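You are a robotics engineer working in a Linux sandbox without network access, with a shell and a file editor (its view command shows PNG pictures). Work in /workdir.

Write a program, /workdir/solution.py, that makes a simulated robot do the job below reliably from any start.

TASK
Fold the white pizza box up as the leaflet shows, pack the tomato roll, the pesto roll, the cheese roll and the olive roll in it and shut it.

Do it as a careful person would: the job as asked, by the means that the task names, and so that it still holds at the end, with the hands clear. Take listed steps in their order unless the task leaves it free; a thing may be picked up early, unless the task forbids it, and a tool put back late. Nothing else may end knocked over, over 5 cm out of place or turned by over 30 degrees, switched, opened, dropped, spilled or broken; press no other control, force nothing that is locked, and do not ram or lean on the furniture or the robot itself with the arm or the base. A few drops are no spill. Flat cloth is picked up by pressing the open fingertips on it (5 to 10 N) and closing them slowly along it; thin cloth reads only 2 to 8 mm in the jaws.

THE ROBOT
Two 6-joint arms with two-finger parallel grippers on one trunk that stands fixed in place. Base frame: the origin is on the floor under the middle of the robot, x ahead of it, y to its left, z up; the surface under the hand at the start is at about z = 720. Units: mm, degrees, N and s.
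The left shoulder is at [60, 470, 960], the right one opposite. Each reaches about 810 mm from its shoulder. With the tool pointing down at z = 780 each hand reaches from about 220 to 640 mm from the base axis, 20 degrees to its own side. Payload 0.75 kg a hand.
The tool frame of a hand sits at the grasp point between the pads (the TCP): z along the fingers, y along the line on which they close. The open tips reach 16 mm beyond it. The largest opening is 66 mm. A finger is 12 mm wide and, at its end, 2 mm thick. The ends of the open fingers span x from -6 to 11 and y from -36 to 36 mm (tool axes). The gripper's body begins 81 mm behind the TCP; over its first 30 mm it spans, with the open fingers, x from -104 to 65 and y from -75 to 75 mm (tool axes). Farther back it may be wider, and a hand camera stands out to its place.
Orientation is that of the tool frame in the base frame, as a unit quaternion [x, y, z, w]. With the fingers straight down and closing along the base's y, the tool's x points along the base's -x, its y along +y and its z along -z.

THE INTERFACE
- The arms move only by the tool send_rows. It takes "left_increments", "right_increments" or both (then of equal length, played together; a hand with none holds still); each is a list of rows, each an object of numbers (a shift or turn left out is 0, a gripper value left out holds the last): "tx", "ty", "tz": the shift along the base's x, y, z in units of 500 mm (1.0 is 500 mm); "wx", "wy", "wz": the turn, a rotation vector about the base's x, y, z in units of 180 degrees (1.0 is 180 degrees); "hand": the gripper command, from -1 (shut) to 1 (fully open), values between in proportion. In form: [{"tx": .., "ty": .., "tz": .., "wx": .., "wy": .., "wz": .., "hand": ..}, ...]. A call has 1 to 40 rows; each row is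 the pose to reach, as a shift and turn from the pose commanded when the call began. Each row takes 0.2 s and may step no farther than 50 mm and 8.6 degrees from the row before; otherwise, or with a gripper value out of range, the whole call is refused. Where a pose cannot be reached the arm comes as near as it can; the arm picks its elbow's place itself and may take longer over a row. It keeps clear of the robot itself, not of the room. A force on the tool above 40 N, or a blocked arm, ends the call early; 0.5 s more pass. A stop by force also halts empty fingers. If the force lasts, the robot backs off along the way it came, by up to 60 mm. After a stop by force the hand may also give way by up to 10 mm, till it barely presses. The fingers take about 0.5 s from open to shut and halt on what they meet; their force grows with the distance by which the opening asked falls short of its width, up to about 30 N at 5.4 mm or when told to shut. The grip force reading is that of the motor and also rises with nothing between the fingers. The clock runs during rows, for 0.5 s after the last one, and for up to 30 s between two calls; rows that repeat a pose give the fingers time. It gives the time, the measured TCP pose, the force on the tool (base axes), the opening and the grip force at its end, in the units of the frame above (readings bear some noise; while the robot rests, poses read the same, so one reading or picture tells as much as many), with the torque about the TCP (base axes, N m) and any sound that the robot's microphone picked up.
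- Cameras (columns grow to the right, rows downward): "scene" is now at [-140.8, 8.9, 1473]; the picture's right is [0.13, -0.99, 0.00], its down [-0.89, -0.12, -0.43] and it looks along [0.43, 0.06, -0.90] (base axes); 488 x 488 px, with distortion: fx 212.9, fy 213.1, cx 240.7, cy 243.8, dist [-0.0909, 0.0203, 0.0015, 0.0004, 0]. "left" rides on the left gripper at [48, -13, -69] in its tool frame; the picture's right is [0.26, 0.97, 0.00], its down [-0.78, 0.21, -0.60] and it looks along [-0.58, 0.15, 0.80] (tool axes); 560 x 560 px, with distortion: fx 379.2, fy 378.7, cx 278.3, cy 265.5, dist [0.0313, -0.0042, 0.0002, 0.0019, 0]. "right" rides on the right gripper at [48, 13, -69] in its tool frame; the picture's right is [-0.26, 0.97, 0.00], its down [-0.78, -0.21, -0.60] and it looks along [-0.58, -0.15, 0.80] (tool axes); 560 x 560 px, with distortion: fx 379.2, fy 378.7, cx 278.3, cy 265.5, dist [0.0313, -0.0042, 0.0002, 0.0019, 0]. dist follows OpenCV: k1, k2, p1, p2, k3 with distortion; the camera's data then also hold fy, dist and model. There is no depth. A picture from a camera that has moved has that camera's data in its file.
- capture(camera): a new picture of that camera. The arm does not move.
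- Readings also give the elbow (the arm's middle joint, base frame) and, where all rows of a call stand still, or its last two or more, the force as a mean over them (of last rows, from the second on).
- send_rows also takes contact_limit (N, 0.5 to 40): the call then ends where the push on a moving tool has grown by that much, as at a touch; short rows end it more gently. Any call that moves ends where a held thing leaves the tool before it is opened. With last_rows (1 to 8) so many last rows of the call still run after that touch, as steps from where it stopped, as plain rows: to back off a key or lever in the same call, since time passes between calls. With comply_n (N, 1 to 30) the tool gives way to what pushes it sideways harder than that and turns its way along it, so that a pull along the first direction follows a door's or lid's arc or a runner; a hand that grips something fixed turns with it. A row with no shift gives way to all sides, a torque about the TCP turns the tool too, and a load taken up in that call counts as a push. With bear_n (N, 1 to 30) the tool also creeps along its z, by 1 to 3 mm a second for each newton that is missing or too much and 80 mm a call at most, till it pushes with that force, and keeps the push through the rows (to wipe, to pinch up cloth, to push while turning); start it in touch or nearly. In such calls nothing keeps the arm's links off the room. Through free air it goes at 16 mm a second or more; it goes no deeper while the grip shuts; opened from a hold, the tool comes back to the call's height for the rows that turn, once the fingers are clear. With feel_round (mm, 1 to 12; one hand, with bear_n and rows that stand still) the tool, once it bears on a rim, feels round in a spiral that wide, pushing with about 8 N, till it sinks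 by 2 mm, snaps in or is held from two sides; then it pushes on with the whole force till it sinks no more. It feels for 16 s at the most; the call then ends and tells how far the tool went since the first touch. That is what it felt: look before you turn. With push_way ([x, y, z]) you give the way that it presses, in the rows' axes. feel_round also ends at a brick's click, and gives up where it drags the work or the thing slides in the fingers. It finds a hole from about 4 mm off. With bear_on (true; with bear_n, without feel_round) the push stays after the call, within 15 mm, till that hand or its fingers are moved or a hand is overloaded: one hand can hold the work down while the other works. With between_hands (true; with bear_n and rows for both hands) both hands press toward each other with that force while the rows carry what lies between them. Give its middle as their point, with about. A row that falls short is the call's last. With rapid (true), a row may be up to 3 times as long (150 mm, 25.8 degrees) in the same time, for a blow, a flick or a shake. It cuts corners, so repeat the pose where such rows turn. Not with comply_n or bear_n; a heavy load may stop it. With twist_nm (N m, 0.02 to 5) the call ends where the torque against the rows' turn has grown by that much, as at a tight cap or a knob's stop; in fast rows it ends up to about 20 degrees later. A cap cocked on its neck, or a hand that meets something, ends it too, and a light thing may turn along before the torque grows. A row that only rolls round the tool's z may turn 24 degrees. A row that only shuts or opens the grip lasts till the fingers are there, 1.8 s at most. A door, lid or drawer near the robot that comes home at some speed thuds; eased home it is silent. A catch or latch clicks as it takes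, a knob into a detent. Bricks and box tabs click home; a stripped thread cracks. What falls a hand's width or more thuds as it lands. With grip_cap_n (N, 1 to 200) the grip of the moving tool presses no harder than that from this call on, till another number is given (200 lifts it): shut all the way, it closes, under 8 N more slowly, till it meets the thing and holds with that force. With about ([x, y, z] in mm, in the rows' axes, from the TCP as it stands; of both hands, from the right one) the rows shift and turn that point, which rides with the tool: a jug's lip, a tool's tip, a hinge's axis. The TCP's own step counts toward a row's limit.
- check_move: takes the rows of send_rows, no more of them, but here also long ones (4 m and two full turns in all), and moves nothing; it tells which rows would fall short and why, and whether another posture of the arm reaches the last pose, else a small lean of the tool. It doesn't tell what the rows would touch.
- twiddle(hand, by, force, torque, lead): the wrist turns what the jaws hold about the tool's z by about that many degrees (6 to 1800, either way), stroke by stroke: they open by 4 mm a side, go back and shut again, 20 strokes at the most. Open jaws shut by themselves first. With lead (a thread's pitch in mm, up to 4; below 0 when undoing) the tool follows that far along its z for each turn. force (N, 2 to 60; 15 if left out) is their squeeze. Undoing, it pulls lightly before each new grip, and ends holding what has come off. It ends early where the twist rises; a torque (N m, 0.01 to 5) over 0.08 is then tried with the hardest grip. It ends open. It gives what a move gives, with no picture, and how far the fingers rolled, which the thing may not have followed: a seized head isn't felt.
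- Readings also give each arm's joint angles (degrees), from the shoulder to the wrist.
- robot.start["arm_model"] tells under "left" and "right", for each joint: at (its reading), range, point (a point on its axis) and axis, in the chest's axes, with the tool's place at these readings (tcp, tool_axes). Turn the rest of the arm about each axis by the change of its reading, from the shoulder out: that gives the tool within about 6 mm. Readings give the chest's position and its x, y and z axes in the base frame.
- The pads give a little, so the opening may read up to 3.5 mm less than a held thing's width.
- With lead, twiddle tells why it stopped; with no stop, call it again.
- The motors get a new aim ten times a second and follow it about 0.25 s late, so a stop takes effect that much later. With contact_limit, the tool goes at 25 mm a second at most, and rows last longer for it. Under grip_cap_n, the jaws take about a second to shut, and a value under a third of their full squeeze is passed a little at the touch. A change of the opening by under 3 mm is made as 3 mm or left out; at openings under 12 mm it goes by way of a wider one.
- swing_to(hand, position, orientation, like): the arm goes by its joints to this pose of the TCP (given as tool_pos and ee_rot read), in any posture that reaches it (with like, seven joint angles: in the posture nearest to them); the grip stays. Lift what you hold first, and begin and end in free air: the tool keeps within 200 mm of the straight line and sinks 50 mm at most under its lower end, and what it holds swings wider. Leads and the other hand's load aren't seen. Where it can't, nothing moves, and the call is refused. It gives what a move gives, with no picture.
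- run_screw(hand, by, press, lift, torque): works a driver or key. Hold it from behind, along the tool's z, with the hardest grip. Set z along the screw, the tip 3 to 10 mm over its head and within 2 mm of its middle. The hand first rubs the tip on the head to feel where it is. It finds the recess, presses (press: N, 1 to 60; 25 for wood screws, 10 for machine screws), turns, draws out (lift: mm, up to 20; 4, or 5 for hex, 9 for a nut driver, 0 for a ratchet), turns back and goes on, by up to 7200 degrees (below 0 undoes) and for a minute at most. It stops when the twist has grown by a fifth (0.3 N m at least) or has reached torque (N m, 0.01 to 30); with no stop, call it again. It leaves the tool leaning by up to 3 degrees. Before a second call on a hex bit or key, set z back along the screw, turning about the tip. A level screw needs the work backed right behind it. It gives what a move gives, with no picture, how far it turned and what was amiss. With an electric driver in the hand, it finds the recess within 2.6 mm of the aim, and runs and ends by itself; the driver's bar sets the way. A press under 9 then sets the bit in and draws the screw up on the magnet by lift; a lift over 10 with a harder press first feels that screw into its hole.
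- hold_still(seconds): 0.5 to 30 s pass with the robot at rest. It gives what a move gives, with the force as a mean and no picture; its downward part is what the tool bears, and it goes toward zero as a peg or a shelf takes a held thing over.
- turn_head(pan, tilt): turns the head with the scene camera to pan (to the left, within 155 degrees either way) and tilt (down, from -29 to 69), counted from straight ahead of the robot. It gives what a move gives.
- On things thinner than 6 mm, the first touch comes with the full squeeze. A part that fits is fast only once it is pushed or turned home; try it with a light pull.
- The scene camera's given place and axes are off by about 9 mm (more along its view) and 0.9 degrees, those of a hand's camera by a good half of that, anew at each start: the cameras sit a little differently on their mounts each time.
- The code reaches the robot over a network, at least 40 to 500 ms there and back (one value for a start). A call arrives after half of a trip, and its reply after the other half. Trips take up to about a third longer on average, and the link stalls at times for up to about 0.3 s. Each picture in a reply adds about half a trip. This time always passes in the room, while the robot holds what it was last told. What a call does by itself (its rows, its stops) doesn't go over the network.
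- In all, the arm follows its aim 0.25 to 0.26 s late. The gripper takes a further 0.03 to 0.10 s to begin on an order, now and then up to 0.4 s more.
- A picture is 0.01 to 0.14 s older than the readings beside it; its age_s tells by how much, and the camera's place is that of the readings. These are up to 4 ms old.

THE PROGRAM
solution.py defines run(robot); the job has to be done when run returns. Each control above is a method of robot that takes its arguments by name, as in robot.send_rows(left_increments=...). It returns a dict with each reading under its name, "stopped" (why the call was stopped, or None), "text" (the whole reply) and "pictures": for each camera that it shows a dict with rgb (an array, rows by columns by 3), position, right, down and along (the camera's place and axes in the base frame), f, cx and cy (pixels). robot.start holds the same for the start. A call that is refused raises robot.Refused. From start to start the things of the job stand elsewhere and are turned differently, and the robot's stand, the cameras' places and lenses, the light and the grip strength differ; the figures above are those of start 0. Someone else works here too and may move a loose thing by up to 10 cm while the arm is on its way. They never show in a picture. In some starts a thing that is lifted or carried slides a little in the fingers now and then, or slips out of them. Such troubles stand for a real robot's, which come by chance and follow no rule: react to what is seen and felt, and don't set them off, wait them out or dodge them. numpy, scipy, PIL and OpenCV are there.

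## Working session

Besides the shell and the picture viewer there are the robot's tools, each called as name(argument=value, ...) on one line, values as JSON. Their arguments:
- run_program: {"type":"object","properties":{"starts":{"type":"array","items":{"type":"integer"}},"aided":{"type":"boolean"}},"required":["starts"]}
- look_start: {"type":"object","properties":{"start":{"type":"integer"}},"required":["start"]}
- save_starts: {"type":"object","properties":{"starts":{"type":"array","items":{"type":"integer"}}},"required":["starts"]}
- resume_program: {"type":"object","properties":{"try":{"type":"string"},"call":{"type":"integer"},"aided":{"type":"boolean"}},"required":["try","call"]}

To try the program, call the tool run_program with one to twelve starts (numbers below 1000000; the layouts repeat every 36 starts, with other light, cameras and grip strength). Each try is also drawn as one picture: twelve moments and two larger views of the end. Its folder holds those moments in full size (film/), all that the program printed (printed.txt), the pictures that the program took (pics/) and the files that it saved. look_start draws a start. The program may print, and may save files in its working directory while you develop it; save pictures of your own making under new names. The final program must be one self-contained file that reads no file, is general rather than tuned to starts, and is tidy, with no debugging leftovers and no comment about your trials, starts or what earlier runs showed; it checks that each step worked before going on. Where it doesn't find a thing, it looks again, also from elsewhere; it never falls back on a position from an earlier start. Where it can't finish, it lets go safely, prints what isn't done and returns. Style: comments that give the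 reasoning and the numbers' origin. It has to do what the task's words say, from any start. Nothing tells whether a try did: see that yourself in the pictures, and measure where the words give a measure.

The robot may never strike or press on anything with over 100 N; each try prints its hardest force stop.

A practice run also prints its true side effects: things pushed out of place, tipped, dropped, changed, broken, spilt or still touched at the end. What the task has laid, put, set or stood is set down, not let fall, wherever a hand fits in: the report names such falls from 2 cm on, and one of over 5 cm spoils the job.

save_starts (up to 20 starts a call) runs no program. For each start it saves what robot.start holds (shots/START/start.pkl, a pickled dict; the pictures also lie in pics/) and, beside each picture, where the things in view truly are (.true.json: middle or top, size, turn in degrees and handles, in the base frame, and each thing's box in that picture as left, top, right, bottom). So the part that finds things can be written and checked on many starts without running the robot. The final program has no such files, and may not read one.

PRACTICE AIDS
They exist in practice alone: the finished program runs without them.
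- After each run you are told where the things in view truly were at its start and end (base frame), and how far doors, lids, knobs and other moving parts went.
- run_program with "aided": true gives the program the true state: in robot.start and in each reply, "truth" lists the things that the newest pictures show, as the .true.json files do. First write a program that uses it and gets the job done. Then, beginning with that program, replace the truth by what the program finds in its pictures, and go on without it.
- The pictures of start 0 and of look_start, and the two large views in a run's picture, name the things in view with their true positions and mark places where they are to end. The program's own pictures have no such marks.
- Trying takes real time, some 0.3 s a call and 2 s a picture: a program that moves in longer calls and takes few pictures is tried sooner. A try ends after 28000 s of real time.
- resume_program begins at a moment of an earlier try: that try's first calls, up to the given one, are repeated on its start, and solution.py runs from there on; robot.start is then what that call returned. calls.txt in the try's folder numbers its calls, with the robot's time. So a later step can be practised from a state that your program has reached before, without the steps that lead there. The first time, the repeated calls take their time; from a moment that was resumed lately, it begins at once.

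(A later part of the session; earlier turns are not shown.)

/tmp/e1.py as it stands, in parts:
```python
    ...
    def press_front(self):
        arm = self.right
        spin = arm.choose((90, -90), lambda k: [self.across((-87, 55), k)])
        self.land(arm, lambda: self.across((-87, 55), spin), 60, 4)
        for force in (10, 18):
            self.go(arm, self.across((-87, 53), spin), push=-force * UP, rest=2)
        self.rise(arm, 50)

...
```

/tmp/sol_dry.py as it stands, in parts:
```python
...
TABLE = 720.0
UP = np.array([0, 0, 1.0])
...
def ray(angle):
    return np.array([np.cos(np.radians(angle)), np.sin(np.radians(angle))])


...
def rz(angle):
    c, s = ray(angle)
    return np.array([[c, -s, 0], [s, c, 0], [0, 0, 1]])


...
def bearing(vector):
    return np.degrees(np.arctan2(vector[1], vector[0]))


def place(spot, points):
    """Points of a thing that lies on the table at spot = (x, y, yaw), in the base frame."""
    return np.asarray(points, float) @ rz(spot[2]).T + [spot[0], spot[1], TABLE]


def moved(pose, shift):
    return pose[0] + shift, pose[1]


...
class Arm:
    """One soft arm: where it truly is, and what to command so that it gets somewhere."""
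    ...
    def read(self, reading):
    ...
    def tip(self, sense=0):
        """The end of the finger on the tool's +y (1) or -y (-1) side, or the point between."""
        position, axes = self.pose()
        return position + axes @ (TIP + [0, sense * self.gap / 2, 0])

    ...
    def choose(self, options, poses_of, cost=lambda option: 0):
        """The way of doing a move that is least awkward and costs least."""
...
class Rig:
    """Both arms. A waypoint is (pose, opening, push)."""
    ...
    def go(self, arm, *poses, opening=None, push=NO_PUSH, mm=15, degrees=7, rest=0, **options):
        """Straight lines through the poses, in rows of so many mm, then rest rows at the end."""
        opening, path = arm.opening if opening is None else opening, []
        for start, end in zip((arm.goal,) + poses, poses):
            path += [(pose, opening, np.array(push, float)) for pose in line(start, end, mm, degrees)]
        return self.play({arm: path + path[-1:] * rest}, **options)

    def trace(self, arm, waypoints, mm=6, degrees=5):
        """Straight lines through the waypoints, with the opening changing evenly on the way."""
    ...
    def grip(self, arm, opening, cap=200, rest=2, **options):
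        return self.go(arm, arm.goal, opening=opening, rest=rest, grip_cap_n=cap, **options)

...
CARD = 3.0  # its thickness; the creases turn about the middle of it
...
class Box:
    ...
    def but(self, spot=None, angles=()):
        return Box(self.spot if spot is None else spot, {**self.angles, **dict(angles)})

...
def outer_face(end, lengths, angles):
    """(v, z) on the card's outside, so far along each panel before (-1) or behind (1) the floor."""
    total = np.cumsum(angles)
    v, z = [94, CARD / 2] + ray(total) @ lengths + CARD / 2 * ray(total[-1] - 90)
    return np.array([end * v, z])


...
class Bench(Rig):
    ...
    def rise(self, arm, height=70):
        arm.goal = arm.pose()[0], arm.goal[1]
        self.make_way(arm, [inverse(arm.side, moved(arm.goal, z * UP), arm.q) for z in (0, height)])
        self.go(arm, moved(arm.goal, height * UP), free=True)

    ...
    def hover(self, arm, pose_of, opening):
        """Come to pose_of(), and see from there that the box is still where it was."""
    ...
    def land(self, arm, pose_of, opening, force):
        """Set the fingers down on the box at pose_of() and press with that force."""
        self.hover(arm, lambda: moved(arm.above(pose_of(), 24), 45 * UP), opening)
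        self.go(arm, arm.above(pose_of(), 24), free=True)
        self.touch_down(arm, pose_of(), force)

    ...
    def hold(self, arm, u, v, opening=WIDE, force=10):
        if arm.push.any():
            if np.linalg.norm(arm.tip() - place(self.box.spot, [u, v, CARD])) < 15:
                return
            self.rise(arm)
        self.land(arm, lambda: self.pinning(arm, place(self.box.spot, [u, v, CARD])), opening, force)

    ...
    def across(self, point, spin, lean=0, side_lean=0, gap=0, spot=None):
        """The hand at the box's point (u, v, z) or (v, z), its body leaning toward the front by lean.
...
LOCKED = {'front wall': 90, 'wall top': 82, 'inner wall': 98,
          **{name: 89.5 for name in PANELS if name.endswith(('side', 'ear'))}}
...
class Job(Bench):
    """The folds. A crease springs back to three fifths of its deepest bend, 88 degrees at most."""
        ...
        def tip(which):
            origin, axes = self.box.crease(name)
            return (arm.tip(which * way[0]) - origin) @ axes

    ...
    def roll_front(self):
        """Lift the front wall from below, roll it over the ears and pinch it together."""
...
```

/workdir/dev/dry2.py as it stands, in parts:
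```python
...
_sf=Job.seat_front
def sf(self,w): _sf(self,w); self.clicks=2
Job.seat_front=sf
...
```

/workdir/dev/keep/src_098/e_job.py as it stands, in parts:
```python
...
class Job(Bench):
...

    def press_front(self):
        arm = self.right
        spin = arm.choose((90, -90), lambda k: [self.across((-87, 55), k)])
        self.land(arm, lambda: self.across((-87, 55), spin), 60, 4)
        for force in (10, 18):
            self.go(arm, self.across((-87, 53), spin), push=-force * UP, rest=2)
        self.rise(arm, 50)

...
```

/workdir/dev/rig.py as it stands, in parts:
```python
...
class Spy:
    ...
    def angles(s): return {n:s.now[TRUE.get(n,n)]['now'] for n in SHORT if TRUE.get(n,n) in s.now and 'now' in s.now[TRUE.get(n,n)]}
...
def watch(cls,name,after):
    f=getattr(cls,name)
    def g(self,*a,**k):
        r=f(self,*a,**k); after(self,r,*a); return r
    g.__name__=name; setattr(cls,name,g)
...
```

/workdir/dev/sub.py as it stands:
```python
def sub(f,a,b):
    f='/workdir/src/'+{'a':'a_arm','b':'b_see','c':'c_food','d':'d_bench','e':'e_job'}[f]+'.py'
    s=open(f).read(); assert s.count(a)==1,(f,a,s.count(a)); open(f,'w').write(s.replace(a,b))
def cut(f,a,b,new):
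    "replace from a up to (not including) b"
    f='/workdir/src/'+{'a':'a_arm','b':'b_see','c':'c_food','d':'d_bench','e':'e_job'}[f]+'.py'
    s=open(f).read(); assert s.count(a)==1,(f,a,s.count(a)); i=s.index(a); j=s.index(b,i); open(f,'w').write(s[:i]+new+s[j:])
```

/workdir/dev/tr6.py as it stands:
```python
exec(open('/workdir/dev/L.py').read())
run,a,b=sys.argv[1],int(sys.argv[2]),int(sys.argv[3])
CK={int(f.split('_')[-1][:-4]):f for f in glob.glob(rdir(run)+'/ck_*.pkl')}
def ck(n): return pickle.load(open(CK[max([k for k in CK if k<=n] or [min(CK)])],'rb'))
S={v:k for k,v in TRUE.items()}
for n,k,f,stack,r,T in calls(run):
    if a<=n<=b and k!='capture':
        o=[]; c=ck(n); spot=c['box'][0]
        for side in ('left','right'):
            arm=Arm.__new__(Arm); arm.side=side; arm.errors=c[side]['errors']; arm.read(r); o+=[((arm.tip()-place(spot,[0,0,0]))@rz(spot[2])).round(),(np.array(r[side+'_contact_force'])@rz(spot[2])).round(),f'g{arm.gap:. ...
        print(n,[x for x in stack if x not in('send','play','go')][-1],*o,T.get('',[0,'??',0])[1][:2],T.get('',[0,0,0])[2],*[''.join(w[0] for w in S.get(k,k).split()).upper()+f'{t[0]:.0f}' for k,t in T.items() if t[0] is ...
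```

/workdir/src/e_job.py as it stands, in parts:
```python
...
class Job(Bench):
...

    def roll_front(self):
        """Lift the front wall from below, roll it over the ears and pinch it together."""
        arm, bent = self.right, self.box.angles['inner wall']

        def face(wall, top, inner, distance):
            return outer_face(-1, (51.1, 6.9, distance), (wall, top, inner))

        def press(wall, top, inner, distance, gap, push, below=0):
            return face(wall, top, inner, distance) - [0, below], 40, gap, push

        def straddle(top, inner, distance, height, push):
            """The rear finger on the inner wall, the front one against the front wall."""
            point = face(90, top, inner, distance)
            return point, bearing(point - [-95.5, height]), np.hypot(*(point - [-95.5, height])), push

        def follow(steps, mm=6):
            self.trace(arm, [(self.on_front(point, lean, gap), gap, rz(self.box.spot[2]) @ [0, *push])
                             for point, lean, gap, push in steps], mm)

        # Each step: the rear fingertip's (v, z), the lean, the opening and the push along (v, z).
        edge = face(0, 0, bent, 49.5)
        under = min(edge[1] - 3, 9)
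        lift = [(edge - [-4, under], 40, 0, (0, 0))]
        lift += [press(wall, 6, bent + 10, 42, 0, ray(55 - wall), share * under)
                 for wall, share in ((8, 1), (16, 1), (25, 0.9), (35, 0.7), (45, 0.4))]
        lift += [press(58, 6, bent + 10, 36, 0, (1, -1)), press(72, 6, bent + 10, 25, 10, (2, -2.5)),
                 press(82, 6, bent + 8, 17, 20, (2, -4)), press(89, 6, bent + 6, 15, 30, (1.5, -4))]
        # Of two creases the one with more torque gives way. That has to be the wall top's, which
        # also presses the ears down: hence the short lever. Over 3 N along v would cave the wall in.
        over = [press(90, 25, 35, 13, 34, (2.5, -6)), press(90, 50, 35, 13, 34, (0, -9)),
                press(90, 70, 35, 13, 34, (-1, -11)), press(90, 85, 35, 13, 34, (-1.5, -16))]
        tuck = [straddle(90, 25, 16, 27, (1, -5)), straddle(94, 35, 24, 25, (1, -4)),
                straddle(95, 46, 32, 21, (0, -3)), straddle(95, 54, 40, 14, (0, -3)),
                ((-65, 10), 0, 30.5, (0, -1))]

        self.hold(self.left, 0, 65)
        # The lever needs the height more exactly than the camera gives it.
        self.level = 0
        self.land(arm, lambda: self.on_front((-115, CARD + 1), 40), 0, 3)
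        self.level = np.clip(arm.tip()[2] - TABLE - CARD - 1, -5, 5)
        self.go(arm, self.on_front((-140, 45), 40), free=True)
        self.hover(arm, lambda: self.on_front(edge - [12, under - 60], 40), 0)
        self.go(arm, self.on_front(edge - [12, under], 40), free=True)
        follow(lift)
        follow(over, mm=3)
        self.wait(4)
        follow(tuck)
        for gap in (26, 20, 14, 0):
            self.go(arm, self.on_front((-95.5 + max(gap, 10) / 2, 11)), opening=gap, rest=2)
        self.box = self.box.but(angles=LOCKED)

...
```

View /workdir/runs/100_start45/film.png

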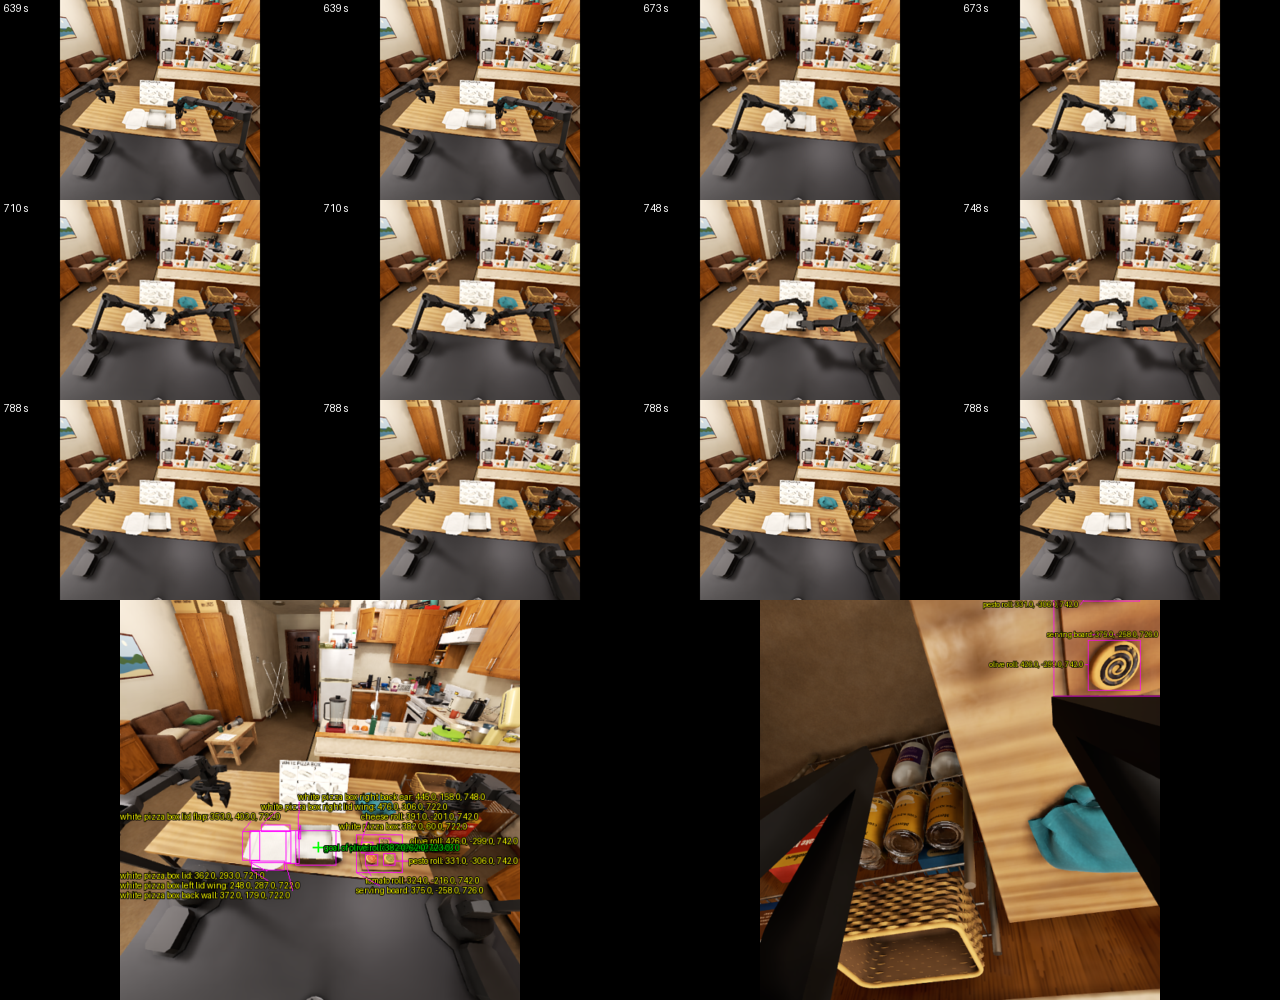

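```bash
cd /workdir; sed -i 's/def sf(self,w): _sf(self,w)/def sf(self): _sf(self)/' dev/dry2.py; python3 dev/tr6.py 100:45 372 404 'wall top' | cut -c1-130; cat dev/L.py | head -40; sed -n 130,354p src/b_see.py
```

```text
372 grip [ 3. 77.  2.] [-6.  8. 20.] g66 [-43. -92.  21.] [ 9. 17.  0.] g9 [396.0, 74.0] 0.0 WT61 
373 rise [ 3. 78. 69.] [-3.  0. -9.] g66 [-43. -92.  21.] [ 8. 15. -1.] g9 [396.0, 74.0] 0.0 WT60 
374 travel [ 81. -90. 127.] [-23.  17.   0.] g0 [-43. -92.  21.] [ 8. 14.  0.] g9 [396.0, 74.0] 0.0 WT61 
376 land [ 83. -91.  83.] [ 6. -6.  6.] g0 [-43. -92.  21.] [ 8. 14. -0.] g9 [396.0, 74.0] 0.0 WT61 
377 touch_down [ 83. -91.  67.] [ 6. -5.  5.] g0 [-43. -92.  21.] [ 8. 13.  0.] g9 [396.0, 74.0] 0.0 WT61 
378 touch_down [ 81. -88.  55.] [ 6. -5.  5.] g0 [-43. -92.  21.] [ 8. 15. -1.] g9 [396.0, 74.0] 0.0 WT61 
379 touch_down [ 80. -88.  53.] [-4.  3.  7.] g0 [-44. -92.  21.] [ 8. 14.  0.] g9 [395.0, 74.0] 1.0 WT61 
380 seat_front [ 80. -88.  52.] [-5.  1. 19.] g0 [-44. -92.  21.] [ 9. 13. -0.] g9 [394.0, 74.0] 1.0 WT60 
381 seat_front [ 80. -88.  52.] [-4.  2. 18.] g0 [-44. -93.  20.] [ -5. -17.  12.] g9 [393.0, 74.0] 1.0 WT60 
382 seat_front [ 80. -88.  52.] [-4.  2. 18.] g0 [-44. -93.  20.] [ -5. -19.  13.] g9 [393.0, 74.0] 1.0 WT60 
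383 seat_front [ 80. -88.  52.] [-5.  2. 18.] g0 [-44. -92.  19.] [ 9. 19.  1.] g9 [393.0, 74.0] 1.0 WT60 
384 rise [ 82. -89. 124.] [-3.  1. -8.] g0 [-45. -92.  19.] [ 8. 16.  1.] g9 [391.0, 74.0] 2.0 WT60 
385 travel [ 83. -93. 128.] [-23.  20.  -0.] g0 [-45. -92.  19.] [ 7. 16.  0.] g9 [391.0, 74.0] 2.0 WT60 
387 land [ 82. -93.  83.] [ 6. -4.  5.] g0 [-45. -92.  19.] [ 6. 15.  1.] g9 [391.0, 74.0] 2.0 WT60 
388 touch_down [ 82. -91.  66.] [ 6. -4.  5.] g0 [-45. -92.  19.] [ 7. 16.  0.] g9 [391.0, 74.0] 2.0 WT60 
389 touch_down [ 79. -88.  54.] [ 4. -3.  5.] g0 [-45. -92.  19.] [ 7. 16. -0.] g9 [391.0, 74.0] 2.0 WT60 
390 touch_down [ 78. -89.  50.] [-1. -0.  7.] g0 [-45. -92.  19.] [ 6. 17.  1.] g9 [391.0, 74.0] 2.0 WT60 
391 seat_front [ 78. -89.  50.] [ 23. -22.  19.] g0 [-45. -93.  19.] [ 7. 16. -1.] g9 [391.0, 74.0] 2.0 WT61 
392 seat_front [ 78. -89.  50.] [ 22. -20.  20.] g0 [-46. -93.  18.] [ -5. -17.   9.] g9 [390.0, 74.0] 2.0 WT61 
393 seat_front [ 78. -89.  50.] [ 22. -20.  19.] g0 [-45. -93.  17.] [ -5. -19.  10.] g10 [390.0, 74.0] 2.0 WT61 
394 seat_front [ 78. -89.  50.] [ 21. -20.  20.] g0 [-46. -93.  16.] [ 8. 19. -2.] g9 [390.0, 74.0] 2.0 WT61 
395 rise [ 77. -90. 121.] [-3.  2. -9.] g0 [-47. -93.  16.] [ 5. 14. -1.] g9 [387.0, 75.0] 4.0 WT61 
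396 travel [ 83. -92. 128.] [-23.  19.   0.] g0 [-47. -93.  16.] [ 5. 15. -0.] g9 [387.0, 75.0] 4.0 WT61 
398 land [ 82. -92.  84.] [ 6. -4.  5.] g0 [-47. -93.  16.] [ 5. 15.  1.] g9 [387.0, 75.0] 4.0 WT61 
399 touch_down [ 81. -90.  66.] [ 3. -1.  5.] g0 [-47. -93.  16.] [ 5. 15. -1.] g9 [387.0, 75.0] 4.0 WT61 
400 touch_down [ 80. -88.  55.] [ 3. -1.  4.] g0 [-47. -93.  16.] [ 5. 15. -0.] g9 [387.0, 75.0] 4.0 WT61 
401 touch_down [ 79. -87.  49.] [-9.  9.  7.] g0 [-47. -93.  16.] [ 5. 15. -0.] g9 [387.0, 75.0] 4.0 WT61 
402 seat_front [ 79. -87.  49.] [ 10. -11.  21.] g0 [-47. -93.  16.] [ 6. 14.  0.] g9 [386.0, 75.0] 4.0 WT61 
403 seat_front [ 79. -86.  49.] [ 9. -9. 21.] g0 [-47. -94.  16.] [ -6. -17.   8.] g9 [385.0, 74.0] 4.0 WT61 
404 seat_front [ 79. -86.  49.] [ 9. -9. 21.] g0 [-47. -94.  15.] [ -6. -20.  10.] g10 [385.0, 74.0] 4.0 WT61 
import glob,pickle,sys,os
for _f in sorted(glob.glob('/workdir/src/*.py')): exec(compile(open(_f).read(),_f,'exec'))
np.set_printoptions(precision=1,suppress=True,linewidth=200)
TRUE={'near side':'left side','far side':'right side','near front ear':'left front ear','far front ear':'right front ear','near back ear':'left back ear','far back ear':'right back ear','near wing':'left lid wing','far wing':'right lid wing'}
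def rdir(r): 
    a,_,b=r.partition(':'); return sorted(glob.glob(f'/workdir/runs/{a}_start{b or "*"}'))[0]
def views(r):
    V=pickle.load(open(rdir(r)+'/views.pkl','rb'))
    for d in V:
        if d['pic']['rgb'].ndim<3: d['pic']['rgb']=cv2.imdecode(d['pic']['rgb'],1)[...,::-1]
    return V
def calls(r): return pickle.load(open(rdir(r)+'/calls.pkl','rb'))
class A: pass
def view_of(d):
    a=A(); a.side,a.q,a.errors=d['side'],d['q'],d['errors']; return View(d['pic'],a)
def draw(v,box=None,size=420,tag='',found=None):
    im=v.rgb[...,::-1].astype(np.uint8).copy()
    if box is not None:
        for p in v.pixels(v.box_edges(box)[0]):
            if abs(p).max()<2000: cv2.circle(im,tuple(p.round().astype(int).tolist()),1,(0,0,255),-1)
    if found is not None:
        for p in found: cv2.circle(im,tuple(p.round().astype(int).tolist()),2,(0,200,0),-1)
    im=cv2.resize(im,(size,size),interpolation=cv2.INTER_AREA); cv2.putText(im,str(tag),(3,20),0,.6,(0,255,0),2); return im
def grid(ims,w=4):
    ims=list(ims); w=min(w,len(ims))
    while len(ims)%w: ims.append(ims[0]*0)
    cv2.imwrite('/workdir/v/a.png',np.vstack([np.hstack(ims[i:i+w]) for i in range(0,len(ims),w)]))
            shift, axes = frames[name]
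            local_eye, sight = axes.T @ (eye - shift), (beside - eye) @ axes
            depth = -local_eye[2] / np.where(sight[:, 2] == 0, 1e-9, sight[:, 2])
            hit = (owner != k) & (depth > 0) & panel.holds(local_eye + sight * depth[:, None], 1.5)
            hidden, backed = hidden | hit & (depth < 1), backed | hit
        # A cut's rear rim shows only against white card, a face's rim only against its cut or wood.
        seen = ~hidden & np.where(rear, backed, brown | ~backed)
        return owner[seen], flat[seen], dark[seen], along[seen]

    def points(self, owner, flat):
        frames = self.frames()
        shifts, axes = (np.array([frames[name][k] for name in PANELS]) for k in (0, 1))
        return shifts[owner] + np.einsum('nij,nj->ni', axes[owner], flat)


def outer_face(end, lengths, angles):
    """(v, z) on the card's outside, so far along each panel before (-1) or behind (1) the floor."""
    total = np.cumsum(angles)
    v, z = [94, CARD / 2] + ray(total) @ lengths + CARD / 2 * ray(total[-1] - 90)
    return np.array([end * v, z])


def carried_by(name):
    """The numbers of a panel and of those that hang on it."""
    family = {name}
    for other, panel in PANELS.items():
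        if panel.parent in family:
            family.add(other)
    return [k for k, other in enumerate(PANELS) if other in family]


# ------------------------------------------------------------------------------------ seeing

def camera_of(picture):
    u, _, v = np.linalg.svd(np.array([picture['right'], picture['down'], picture['along']]).T)
    return np.array(picture['position'], float), u @ v


class View:
    """A picture with its lens, and the place of its camera."""

    def __init__(self, picture, arm=None):
        self.rgb = picture['rgb'].astype(np.float32)
        self.lens = [picture[key] for key in ('f', 'fy', 'cx', 'cy')] + list(picture['dist'][:4])
        self.told = self.camera = camera_of(picture)
        if arm:
            self.side, self.q = arm.side, arm.q.copy()
            self.camera = self.corrected(arm.errors)
        smooth = cv2.GaussianBlur(self.rgb, (0, 0), 0.8)
        red, green, blue = np.moveaxis(smooth, 2, 0)
        # The robot is the only large black thing over the table.
        dark = (smooth.max(2) < 0.36 * np.percentile(smooth.max(2), 90)).astype(np.uint8)
        size = 11 if arm else 3
        dark = cv2.morphologyEx(dark, cv2.MORPH_OPEN, np.ones((size, size)))
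        self.open = cv2.dilate(dark, np.ones((size + 2, size + 2))) == 0
        # Wood and the card's brown cut have about half as much blue as red, whatever the shade;
        # the board has three fifths as much green as red, the table four fifths.
        self.white = (blue - 0.5 * red) / 100
        self.reddish = (red - green) / (red + 20) / 0.2
        self.bright = np.log(green + 20)

    def corrected(self, errors):
        """The hand camera's place, given the errors of its arm."""
        (read, read_axes), (true, axes) = forward(self.side, self.q), forward(self.side, self.q + errors[:6])
        return (true + axes @ (read_axes.T @ (self.told[0] - read) + errors[6:9]),
                axes @ turn(errors[9:]) @ read_axes.T @ self.told[1])

    def pixels(self, points, camera=None):
        centre, axes = camera or self.camera
        fx, fy, cx, cy, k1, k2, p1, p2 = self.lens
        x, y, z = np.moveaxis((points - centre) @ axes, -1, 0)
        x, y = x / np.maximum(z, 5), y / np.maximum(z, 5)
        r = np.minimum(x * x + y * y, 3)  # beyond the picture's corners the lens model fails
        radial = 1 + k1 * r + k2 * r * r
        return np.stack([fx * (x * radial + 2 * p1 * x * y + p2 * (r + 2 * x * x)) + cx,
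                         fy * (y * radial + 2 * p2 * x * y + p1 * (r + 2 * y * y)) + cy], -1)

    def sample(self, image, pixels):
        """The image at the nearest pixels; 0 outside it."""
        padded = np.pad(image, [(1, 1)] * 2 + [(0, 0)] * (image.ndim - 2))
        index = np.clip(pixels + 1.5, 0, len(padded) - 1).astype(int)
        return padded[index[..., 1], index[..., 0]]

    def normals(self, points, outward, along):
        """Pixels of edge points, and the edge's outward normal in the picture."""
        pixels = self.pixels(points)
        across = (self.pixels(points + along) - pixels)[:, ::-1] * [1, -1]
        across *= np.sign((across * (self.pixels(points + outward) - pixels)).sum(1))[:, None]
        return pixels, across / (np.linalg.norm(across, axis=1)[:, None] + 1e-9)

    def slopes(self, image, blur):
        """The way in which the image falls; every clear edge counts the same, as about 1."""
        smooth = cv2.GaussianBlur(image, (0, 0), blur)
        slopes = -np.dstack(np.gradient(smooth)[::-1]) * blur * 2.5 / 0.35
        slopes /= np.maximum(1, np.linalg.norm(slopes, axis=2))[..., None]
        return slopes * self.open[..., None]

    def search(self, image, edges, spot, reach, turns, step):
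        """Slide and turn a thing's edges (points, outward, along) to where the image falls off."""
        middle, best = place(spot, [0, 0, 0]), (-np.inf, spot)
        pixel = np.linalg.norm(middle - self.camera[0]) / self.lens[0]
        slopes = self.slopes(image, max(1.2, 0.65 * step / pixel))
        shifts = np.mgrid[-reach:reach + 1:step, -reach:reach + 1:step, 0:1].reshape(3, -1).T
        points, outward, along = (e[::len(e) // 150 + 1] for e in edges)
        for angle in turns:
            axes = rz(angle)
            turned = middle + (points - middle) @ axes.T
            normals = self.normals(turned, outward @ axes.T, along @ axes.T)[1]
            score = (self.sample(slopes, self.pixels(turned + shifts[:, None])) * normals).sum(2).mean(1)
            best = max(best, (score.max(), spot + [*shifts[score.argmax(), :2], angle]), key=lambda b: b[0])
        return best

    def align(self, box):
        """Turn the camera, by up to 13 degrees, to where the box's outline fits the picture best."""
        centre, axes = self.camera
        points, outward, along = (e[::len(e) // 150 + 1] for e in self.box_edges(box))
        turns = turn(np.mgrid[-13:13.1, -13:13.1, -10:10.1:2.5].reshape(3, -1).T)
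        pixels = self.pixels((points - centre) @ axes @ turns, (0, np.eye(3)))
        normals = self.normals(points, outward, along)[1]
        score = (self.sample(self.slopes(self.white, 5), pixels) * normals).sum((1, 2))
        self.camera = centre, axes @ turns[score.argmax()]

    def nearest_edges(self, image, pixels, normals, reach):
        """Where the image falls most steeply near each pixel, along its normal, and if it does."""
        steps = np.arange(-reach - 1, reach + 1.1, 0.5)
        probes = pixels[:, None] + normals[:, None] * steps[:, None]
        values = map_coordinates(image, [probes[..., 1], probes[..., 0]], order=1, mode='nearest')
        fall = (values[:, :-2] - values[:, 2:]) * self.sample(self.open, probes[:, 1:-1])
        k = (fall * np.exp(-0.5 * (steps[1:-1] / reach) ** 2))[:, 1:-1].argmax(1) + 1
        before, peak, after = (fall[np.arange(len(k)), k + i] for i in (-1, 0, 1))
        vertex = 0.5 * (before - after) / np.minimum(before - 2 * peak + after, -1e-6)
        return pixels + normals * (steps[1:-1][k] + 0.5 * np.clip(vertex, -1, 1))[:, None], peak > 0.06

    def box_edges(self, box, edges=None):
        """The box's visible edges in the base frame: points, outward and along."""
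        owner, flat, outward, along = edges or box.edges(self.camera[0])
        points = box.points(owner, flat)
        return points, box.points(owner, flat + outward) - points, box.points(owner, flat + along) - points

    def scan(self, box, name):
        """The box with that angle of a crease at which its flap's edges show best."""
        slopes = self.slopes(self.white, 2)

        def score(trial):
            owner, *_ = edges = trial.edges(self.camera[0])
            pixels, normals = self.normals(*self.box_edges(trial, edges))
            # Rims of two panels that fall on one edge of the picture have to share it.
            twice = ((np.linalg.norm(pixels[:, None] - pixels, axis=2) < 5) & (owner[:, None] != owner)
                     & (normals @ normals.T > 0.9)).any(1)
            # An edge that is in plain view and doesn't show counts against the angle, and so
            # does a difference from what is expected.
            falls = [(self.sample(slopes, pixels + k * normals) * normals).sum(1) for k in (-3, 0, 3)]
            marks = np.max(falls, 0) - 0.4 * self.sample(self.open, pixels)
            return (marks / (1 + twice)).sum() - abs(trial.angles[name] - box.angles[name]) / 10

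        return max((box.but(angles={name: angle}) for angle in range(-21, 97, 3)), key=score)

    def fit(self, box, creases=(), reaches=(9, 5, 3), doubt=40, slack=1):
        """Fit the box's spot, which may be off by doubt mm, and these creases to the nearest edges.

        The camera may be off by slack times 1.5 mm and 0.3 degrees. Gives the box, the edges
        found (points, pixels, normals), and for each panel how many were found and looked for.
        """
        start, first_camera = box, self.camera
        # The other folded creases get a little play, lest their errors shift the spot.
        loose = [name for name, angle in box.angles.items() if name not in creases
                 and (angle or box.angles[PANELS[name].parent or name])]
        spread = np.r_[doubt, doubt, doubt / 3, slack * np.repeat([1.5, 0.3], 3),
                       [15] * len(creases), [2] * len(loose)]

        def guess(x):
            angles = {name: start.angles[name] + change for name, change in zip([*creases, *loose], x[9:])}
            return start.but(start.spot + x[:3], angles), (first_camera[0] + x[3:6], turn(x[6:9]) @ first_camera[1])

        def misses(x):
            trial, camera = guess(x)
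            return ((self.pixels(trial.points(owner, flat), camera) - found) * normals).sum(1)

        x = np.zeros(len(spread))
        for reach in reaches:
            edges = box.edges(self.camera[0])
            pixels, normals = self.normals(*self.box_edges(box, edges))
            in_view = self.sample(self.open, pixels)
            found, good = self.nearest_edges(self.white, pixels, normals, reach)
            owner, flat, found, normals = (e[good & in_view] for e in (edges[0], edges[1], found, normals))
            for _ in range(3):
                # Far misses are other edges. Neighbours err alike, so each counts as 2.5 px off.
                weight = 0.4 / np.sqrt(1 + (misses(x) / max(0.6, reach / 5)) ** 2)
                x = least_squares(lambda x: np.r_[weight * misses(x), x / spread], x, max_nfev=2).x
            box, self.camera = guess(x)
        close = abs(misses(x)) < 1.5
        counts = np.array([np.bincount(o, minlength=len(PANELS)) for o in (owner[close], edges[0][in_view])])
        self.camera = first_camera
        return box, (box.points(owner, flat)[close], found[close], normals[close]), counts

    def vagueness(self, box, creases):
        """How far off a fit to this view would leave the spot and the creases, in mm and degrees."""
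        owner, flat, *_ = edges = box.edges(self.camera[0])
        pixels, normals = self.normals(*self.box_edges(box, edges))
        trials = ([box.but(box.spot + step) for step in np.eye(3)]
                  + [box.but(angles={name: box.angles[name] + 1}) for name in creases])
        # Raised flaps stand less surely than what lies on the table.
        weight = np.where(box.points(owner, flat)[:, 2] < TABLE + 8, 0.4, 0.2) * self.sample(self.open, pixels)
        j = weight * [((self.pixels(trial.points(owner, flat)) - pixels) * normals).sum(1) for trial in trials]
        return np.sqrt(np.trace(np.linalg.inv(j @ j.T + 0.01 * np.eye(len(j)))))

    def locate(self, start, creases, reach):
        """The share of the box's edges that show, and the box, found within reach mm of start."""
        turns = np.linspace(-1, 1, 9 + reach // 10) * reach / 4
        spot = self.search(self.white, self.box_edges(start), start.spot, reach, turns, 4 + reach / 30)[1]
        box = self.fit(start.but(spot))[0]
        for name in creases:
            box = self.scan(box, name)
        box, _, (found, sought) = self.fit(box, creases)
        box = start.but(box.spot, {name: box.angles[name] for name in creases})
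        for panels in map(carried_by, creases[:1]):
            if found[panels].sum() < max(5, 0.5 * sought[panels].sum()):
                return 0, box
        return found.sum() / max(66, sought.sum()), box

    def from_above(self, middle, reach, step):
        """Points of the level plane through middle, rows along x, and their colours."""
        grid = middle + np.moveaxis(np.mgrid[-reach:reach:step, -reach:reach:step, 0:1][..., 0], 0, 2)
        pixels = self.pixels(grid).astype(np.float32)
        return grid, cv2.remap(self.rgb, pixels, None, cv2.INTER_LINEAR)
```

```bash
cd /workdir; cp -r src dev/keep/src_100; cp dev/keep/src_098/*.py src/; sed -i 's/def sf(self): _sf(self)/def sf(self,*a): _sf(self,*a)/' dev/dry2.py; python3 - <<'E'
exec(open('/workdir/dev/sub.py').read())
cut('e',"    def roll_front(self):","    def press_front(self):",
'''    def roll_front(self):
        """Lift the front wall from below, roll it over the ears and pinch it together."""
        arm, bent = self.right, self.box.angles['inner wall']

        def face(wall, top, inner, distance):
            return outer_face(-1, (51.1, 6.9, distance), (wall, top, inner))

        def press(wall, top, inner, distance, gap, push, below=0):
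            return face(wall, top, inner, distance) - [0, below], 40, gap, push

        def straddle(top, inner, distance, height, force):
            """The rear finger on the inner wall, the front one against the front wall."""
            point = face(88, top, inner, distance)
            return point, bearing(point - [-97, height]), np.hypot(*(point - [-97, height])), (0, -force)

        def waypoints(way, steps):
            spin, side_lean = way
            return [(self.across(np.add(point, [0, self.level]), spin, lean, side_lean * max(0, 1 - lean / 46), gap),
                     gap, rz(self.box.spot[2]) @ [0, *push]) for point, lean, gap, push in steps]

        # Each step: the rear fingertip's (v, z), the lean, the opening and the push along (v, z).
        edge = face(0, 0, bent, 49.5)
        under = min(edge[1] - 3, 9)
        lift = [(edge - [12, under], 40, 0, (0, 0)), (edge - [-4, under], 40, 0, (0, 0))]
        lift += [press(wall, 6, bent + 10, 42, 0, ray(55 - wall), share * under)
                 for wall, share in ((8, 1), (16, 1), (25, 0.9), (35, 0.7), (45, 0.4))]
        lift += [press(58, 6, bent + 10, 36, 0, (1, -1)), press(72, 6, bent + 10, 25, 10, (2, -2.5)),
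                 press(82, 6, bent + 8, 17, 20, (2, -4)), press(89, 6, bent + 6, 15, 30, (1.5, -4))]
        over = [press(90, 25, 35, 13, 34, (2.5, -6)), press(90, 50, 35, 13, 34, (0, -9)),
                press(90, 70, 35, 13, 34, (-1.5, -11))]
        # Of two creases the one with more torque gives way. That has to be the wall top's, so once
        # it is started the finger backs up to a shorter lever. It gets past the ears only while the
        # front wall stands between 87 and 91 degrees, so the wall is rocked through that range.
        crease = [press(90, 55, 25, 13, 28, (0, -2)), press(90, 50, 20, 9, 22, (1, -1)),
                  press(90, 65, 30, 9, 25, (1, -9))]
        crease += [press(wall, 88, 35, 9, 32, (0, -16)) for wall in (90, 96, 80, 94, 86)]
        tuck = [straddle(90, 25, 16, 27, 5), straddle(94, 35, 24, 25, 4), straddle(95, 46, 32, 21, 3),
                straddle(95, 54, 40, 14, 3), ((-66, 12), 0, 30, (0, -2))]

        self.hold(self.left, 0, 65)
        way = arm.choose(product((0, 180), (0, 10, 20)),
                         lambda w: [pose for pose, *_ in waypoints(w, lift + over + tuck)], lambda w: w[1] / 3)
        # The lever needs the height more exactly than the camera gives it.
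        self.land(arm, lambda: self.across((-112, CARD + 1), way[0], 40), 0, 3)
        self.level = np.clip(arm.tip()[2] - TABLE - CARD - 1, -5, 5)
        self.go(arm, self.across((-140, 45), way[0], 40), free=True)
        self.hover(arm, lambda: moved(waypoints(way, lift)[0][0], 60 * UP), 0)
        self.go(arm, waypoints(way, lift)[0][0], free=True)
        self.trace(arm, waypoints(way, lift[1:]))
        self.trace(arm, waypoints(way, over), mm=3)
        for _ in range(3):
            self.trace(arm, waypoints(way, crease), mm=1.5)
            if not self.trace(arm, waypoints(way, tuck))['stopped']:  # else it has jammed on the ears
                break
        for gap, height in ((26, 11), (20, 10), (14, 9), (0, 8)):
            middle = -95.5 + max(gap, 10) / 2, height + self.level
            self.go(arm, self.across(middle, way[0], 0, way[1]), opening=gap, rest=2)
        self.box = self.box.but(angles=LOCKED)
        return way

    def seat_front(self, way):
        """Work the inner wall's tabs to their slots, from a pinch low on the double wall."""
        arm = self.right
        for cap in (6, 2.5):
            self.grip(arm, 0, cap, rest=5)
        for cap in (200, 5):
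            self.grip(arm, 0, cap, rest=3)
            for lean in (-3, -6, 0):
                self.go(arm, self.across((-90.5, 8 + self.level), way[0], lean, way[1]), push=-4 * UP, rest=2)
        self.grip(arm, 18, rest=3)
        self.rise(arm)

''')
E
cat > dev/xr.py <<'E'
OFF=np.array([0,2,0.])
def rep(job):
    A=job.robot.angles(); a=job.right; p=max((((a.tip(k)-place(job.box.spot,[0,0,0]))@rz(job.box.spot[2])) for k in (1,-1)),key=lambda p:p[1])
    print(f"({p[1]:.0f},{p[2]:.0f})",'/'.join(f'{A.get(n,np.nan):.0f}' for n in('front wall','wall top','inner wall','near side')),end=' ')
_ac=Job.across
Job.across=lambda s,*a,**k:moved(_ac(s,*a,**k),OFF)
_tip=Arm.tip
def _t2(a,sense=0): return _tip(a,sense)-(OFF if sense==0 else 0)
Arm.tip=_t2
watch(Rig,'trace',lambda job,r,*a:rep(job))
def _tr(s,arm,W,mm=6):
    if mm>2: return Rig.trace(s,arm,W,mm)
    for w in (W[:4],W[4:5],W[5:6],W[6:7],W[7:]): Rig.trace(s,arm,w,mm)
Job.trace=_tr
E
X=xr dev/mk lock_front 084_start45 328
```

```text
(no output)
```

resume_program(try="084_start45", call=328, aided=true)

```text
start 45: the program ran to its end; ended at 767 s after 69 calls; force stops 0; side effects: roll board was pushed out of place; picture: runs/101_start45/film.png
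truly, at the start (base frame, mm): white pizza box middle [447.0, 220.0, 721.0], turned -1.0 degrees; tomato roll middle [313.0, -130.0, 742.0], turned 95.0 degrees; white pizza box inside top [447.0, 221.0, 723.0], turned -1.0 degrees; pesto roll middle [321.0, -219.0, 742.0], turned 175.0 degrees; cheese roll middle [409.0, -121.0, 742.0], turned -105.0 degrees; olive roll middle [417.0, -211.0, 742.0], turned -25.0 degrees; serving board middle [365.0, -170.0, 726.0], turned 95.0 degrees; white pizza box left front ear middle [321.0, 101.0, 721.0], turned to -0.0 degrees (shut 90.0, open 0.0); white pizza box left side middle [323.0, 221.0, 721.0], turned to 0.0 degrees (shut 90.0, open 0.0); white pizza box front wall middle [445.0, 100.0, 721.0], turned to -0.0 degrees (shut 90.0, open 0.0); white pizza box wall top middle [445.0, 71.0, 721.0], turned to -0.0 degrees (shut 90.0, open 0.0); white pizza box inner wall middle [445.0, 43.0, 721.0], turned to -0.0 degrees (shut 90.0, open 0.0); white pizza box left back ear middle [324.0, 341.0, 721.0], turned to 0.0 degrees (shut 90.0, open 0.0); white pizza box back wall middle [449.0, 339.0, 721.0], turned to -0.0 degrees (shut 90.0, open 0.0); white pizza box right front ear middle [570.0, 98.0, 721.0], turned to -0.0 degrees (shut 90.0, open 0.0); white pizza box right side middle [572.0, 218.0, 721.0], turned to 0.0 degrees (shut 90.0, open 0.0)
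truly, at the end (base frame, mm): white pizza box middle [397.0, 73.0, 722.0], turned 2.0 degrees; tomato roll middle [324.0, -216.0, 742.0], turned 94.0 degrees; white pizza box inside top [397.0, 74.0, 723.0], turned 2.0 degrees; pesto roll middle [331.0, -306.0, 742.0], turned 174.0 degrees; cheese roll middle [391.0, -201.0, 742.0], turned -108.0 degrees; olive roll middle [426.0, -299.0, 742.0], turned -26.0 degrees; white pizza box lid flap middle [388.0, 417.0, 722.0], turned to 0.0 degrees (shut 90.0, open 0.0); white pizza box lid middle [391.0, 307.0, 721.0], turned to -0.0 degrees (shut 90.0, open 0.0); white pizza box left lid wing middle [276.0, 307.0, 722.0], turned to 0.0 degrees (shut 90.0, open 0.0); serving board middle [375.0, -258.0, 726.0], turned 94.0 degrees; white pizza box right lid wing middle [505.0, 313.0, 722.0], turned to 0.1 degrees (shut 90.0, open 0.0); white pizza box back wall middle [394.0, 192.0, 722.0], turned to 0.0 degrees (shut 90.0, open 0.0); white pizza box left back ear middle [324.0, 162.0, 747.0], turned to 87.8 degrees (shut 90.0, open 0.0); white pizza box right back ear middle [466.0, 169.0, 747.0], turned to 81.9 degrees (shut 90.0, open 0.0)
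truly, parts that move: white pizza box left front ear turns from 90 (shut) to 0 (open) degrees: -0 at the start, -0 to 87.8 on the way, 87.8 at the end; white pizza box left side turns from 90 (shut) to 0 (open) degrees: 0 at the start, 0 to 90 on the way, 90 at the end; white pizza box front wall turns from 90 (shut) to 0 (open) degrees: -0 at the start, -0 to 90.5 on the way, 89.4 at the end; white pizza box wall top turns from 90 (shut) to 0 (open) degrees: -0 at the start, -0 to 97.6 on the way, 90.8 at the end; white pizza box inner wall turns from 90 (shut) to 0 (open) degrees: -0 at the start, -0 to 109.6 on the way, 88.5 at the end; white pizza box left back ear turns from 90 (shut) to 0 (open) degrees: 0 at the start, 0 to 87.8 on the way, 87.8 at the end; white pizza box back wall turns from 90 (shut) to 0 (open) degrees: -0 at the start, -0 to 0.1 on the way, 0 at the end; white pizza box right front ear turns from 90 (shut) to 0 (open) degrees: -0 at the start, -0 to 92 on the way, 89.6 at the end
 333lookl [-2  4  0]; carry_by_side(F32) 341lookl [-2  5  0];(-87,71) 90/8/30/86 (-77,42) 89/87/40/89 (-80,40) 89/98/42/90 (-76,34) 89/98/44/90 (-83,35) 88/97/51/90 (-78,31) 88/97/47/90 (-81,30) 88/97/53/90 (-68,10) 90/98/54/90   ! 366 ['lock_front', 'roll_front'] stopped in row 3 (right hand): the held thing left the tool; []
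 roll_front(F34)  ! 378 ['lock_front', 'seat_front']  ['heard: click, click']
 seat_front(F35) 395lookl [0 6 0] FW88/89 IW96/88;
== lock_front ck395 t760 [397.0, 73.0] y2 FW89 WT91 IW88 FS90 FBE82 NS90 NBE88
END [397.0, 73.0] y2 FBE82 NBE88
```

```bash
cd /workdir; sed -i 's/^OFF=.*/OFF=np.array([0,-5,0.])/' dev/xr.py; X=xr dev/mk lock_front 084_start45 328
```

```text
(no output)
```

resume_program(try="084_start45", call=328, aided=true)

```text
start 45: the program ran to its end; ended at 765 s after 69 calls; force stops 0; side effects: roll board was pushed out of place; picture: runs/102_start45/film.png
truly, at the start (base frame, mm): white pizza box middle [447.0, 220.0, 721.0], turned -1.0 degrees; tomato roll middle [313.0, -130.0, 742.0], turned 95.0 degrees; white pizza box inside top [447.0, 221.0, 723.0], turned -1.0 degrees; pesto roll middle [321.0, -219.0, 742.0], turned 175.0 degrees; cheese roll middle [409.0, -121.0, 742.0], turned -105.0 degrees; olive roll middle [417.0, -211.0, 742.0], turned -25.0 degrees; serving board middle [365.0, -170.0, 726.0], turned 95.0 degrees; white pizza box left front ear middle [321.0, 101.0, 721.0], turned to -0.0 degrees (shut 90.0, open 0.0); white pizza box left side middle [323.0, 221.0, 721.0], turned to 0.0 degrees (shut 90.0, open 0.0); white pizza box front wall middle [445.0, 100.0, 721.0], turned to -0.0 degrees (shut 90.0, open 0.0); white pizza box wall top middle [445.0, 71.0, 721.0], turned to -0.0 degrees (shut 90.0, open 0.0); white pizza box inner wall middle [445.0, 43.0, 721.0], turned to -0.0 degrees (shut 90.0, open 0.0); white pizza box left back ear middle [324.0, 341.0, 721.0], turned to 0.0 degrees (shut 90.0, open 0.0); white pizza box back wall middle [449.0, 339.0, 721.0], turned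 to -0.0 degrees (shut 90.0, open 0.0); white pizza box right front ear middle [570.0, 98.0, 721.0], turned to -0.0 degrees (shut 90.0, open 0.0); white pizza box right side middle [572.0, 218.0, 721.0], turned to 0.0 degrees (shut 90.0, open 0.0)
truly, at the end (base frame, mm): white pizza box middle [391.0, 70.0, 721.0], turned 0.0 degrees; tomato roll middle [324.0, -216.0, 742.0], turned 94.0 degrees; white pizza box inside top [391.0, 72.0, 723.0], turned 0.0 degrees; pesto roll middle [331.0, -306.0, 742.0], turned 174.0 degrees; cheese roll middle [391.0, -201.0, 742.0], turned -109.0 degrees; olive roll middle [426.0, -299.0, 742.0], turned -26.0 degrees; white pizza box lid flap middle [392.0, 414.0, 722.0], turned to 0.0 degrees (shut 90.0, open 0.0); white pizza box lid middle [392.0, 304.0, 721.0], turned to -0.0 degrees (shut 90.0, open 0.0); white pizza box left lid wing middle [277.0, 308.0, 722.0], turned to 0.0 degrees (shut 90.0, open 0.0); serving board middle [375.0, -258.0, 726.0], turned 94.0 degrees; white pizza box right lid wing middle [507.0, 307.0, 722.0], turned to 0.1 degrees (shut 90.0, open 0.0); white pizza box left back ear middle [321.0, 162.0, 747.0], turned to 87.8 degrees (shut 90.0, open 0.0); white pizza box back wall middle [392.0, 190.0, 721.0], turned to 0.0 degrees (shut 90.0, open 0.0); white pizza box right back ear middle [462.0, 161.0, 747.0], turned to 88.7 degrees (shut 90.0, open 0.0)
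truly, parts that move: white pizza box left front ear turns from 90 (shut) to 0 (open) degrees: -0 at the start, -0 to 87.8 on the way, 87.8 at the end; white pizza box left side turns from 90 (shut) to 0 (open) degrees: 0 at the start, 0 to 90 on the way, 90 at the end; white pizza box front wall turns from 90 (shut) to 0 (open) degrees: -0 at the start, -0 to 90.7 on the way, 89.4 at the end; white pizza box wall top turns from 90 (shut) to 0 (open) degrees: -0 at the start, -0 to 97.8 on the way, 90.3 at the end; white pizza box inner wall turns from 90 (shut) to 0 (open) degrees: -0 at the start, -0 to 109.4 on the way, 88.9 at the end; white pizza box left back ear turns from 90 (shut) to 0 (open) degrees: 0 at the start, 0 to 87.8 on the way, 87.8 at the end; white pizza box back wall turns from 90 (shut) to 0 (open) degrees: -0 at the start, -0 to 0.1 on the way, 0 at the end; white pizza box right front ear turns from 90 (shut) to 0 (open) degrees: -0 at the start, -0 to 95.6 on the way, 89.6 at the end
 333lookl [-2  4  0]; carry_by_side(F32) 341lookl [-2  5  0];(-95,69) 88/6/28/86 (-81,51) 91/67/39/86 (-84,48) 85/79/41/88 (-81,39) 88/97/43/90 (-87,41) 88/97/44/90 (-83,36) 88/98/45/90 (-85,37) 88/97/47/90 (-71,12) 90/98/53/90   ! 366 ['lock_front', 'roll_front'] stopped in row 3 (right hand): the held thing left the tool; []
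 roll_front(F29)  ! 378 ['lock_front', 'seat_front']  ['heard: click, click']
 seat_front(F27) 395lookl [0 6 0] FW89/89 IW96/89;
== lock_front ck395 t759 [391.0, 70.0] y0 FW89 WT90 IW89 FS89 FBE89 NS90 NBE88
END [391.0, 70.0] y0 FBE89 NBE88
```

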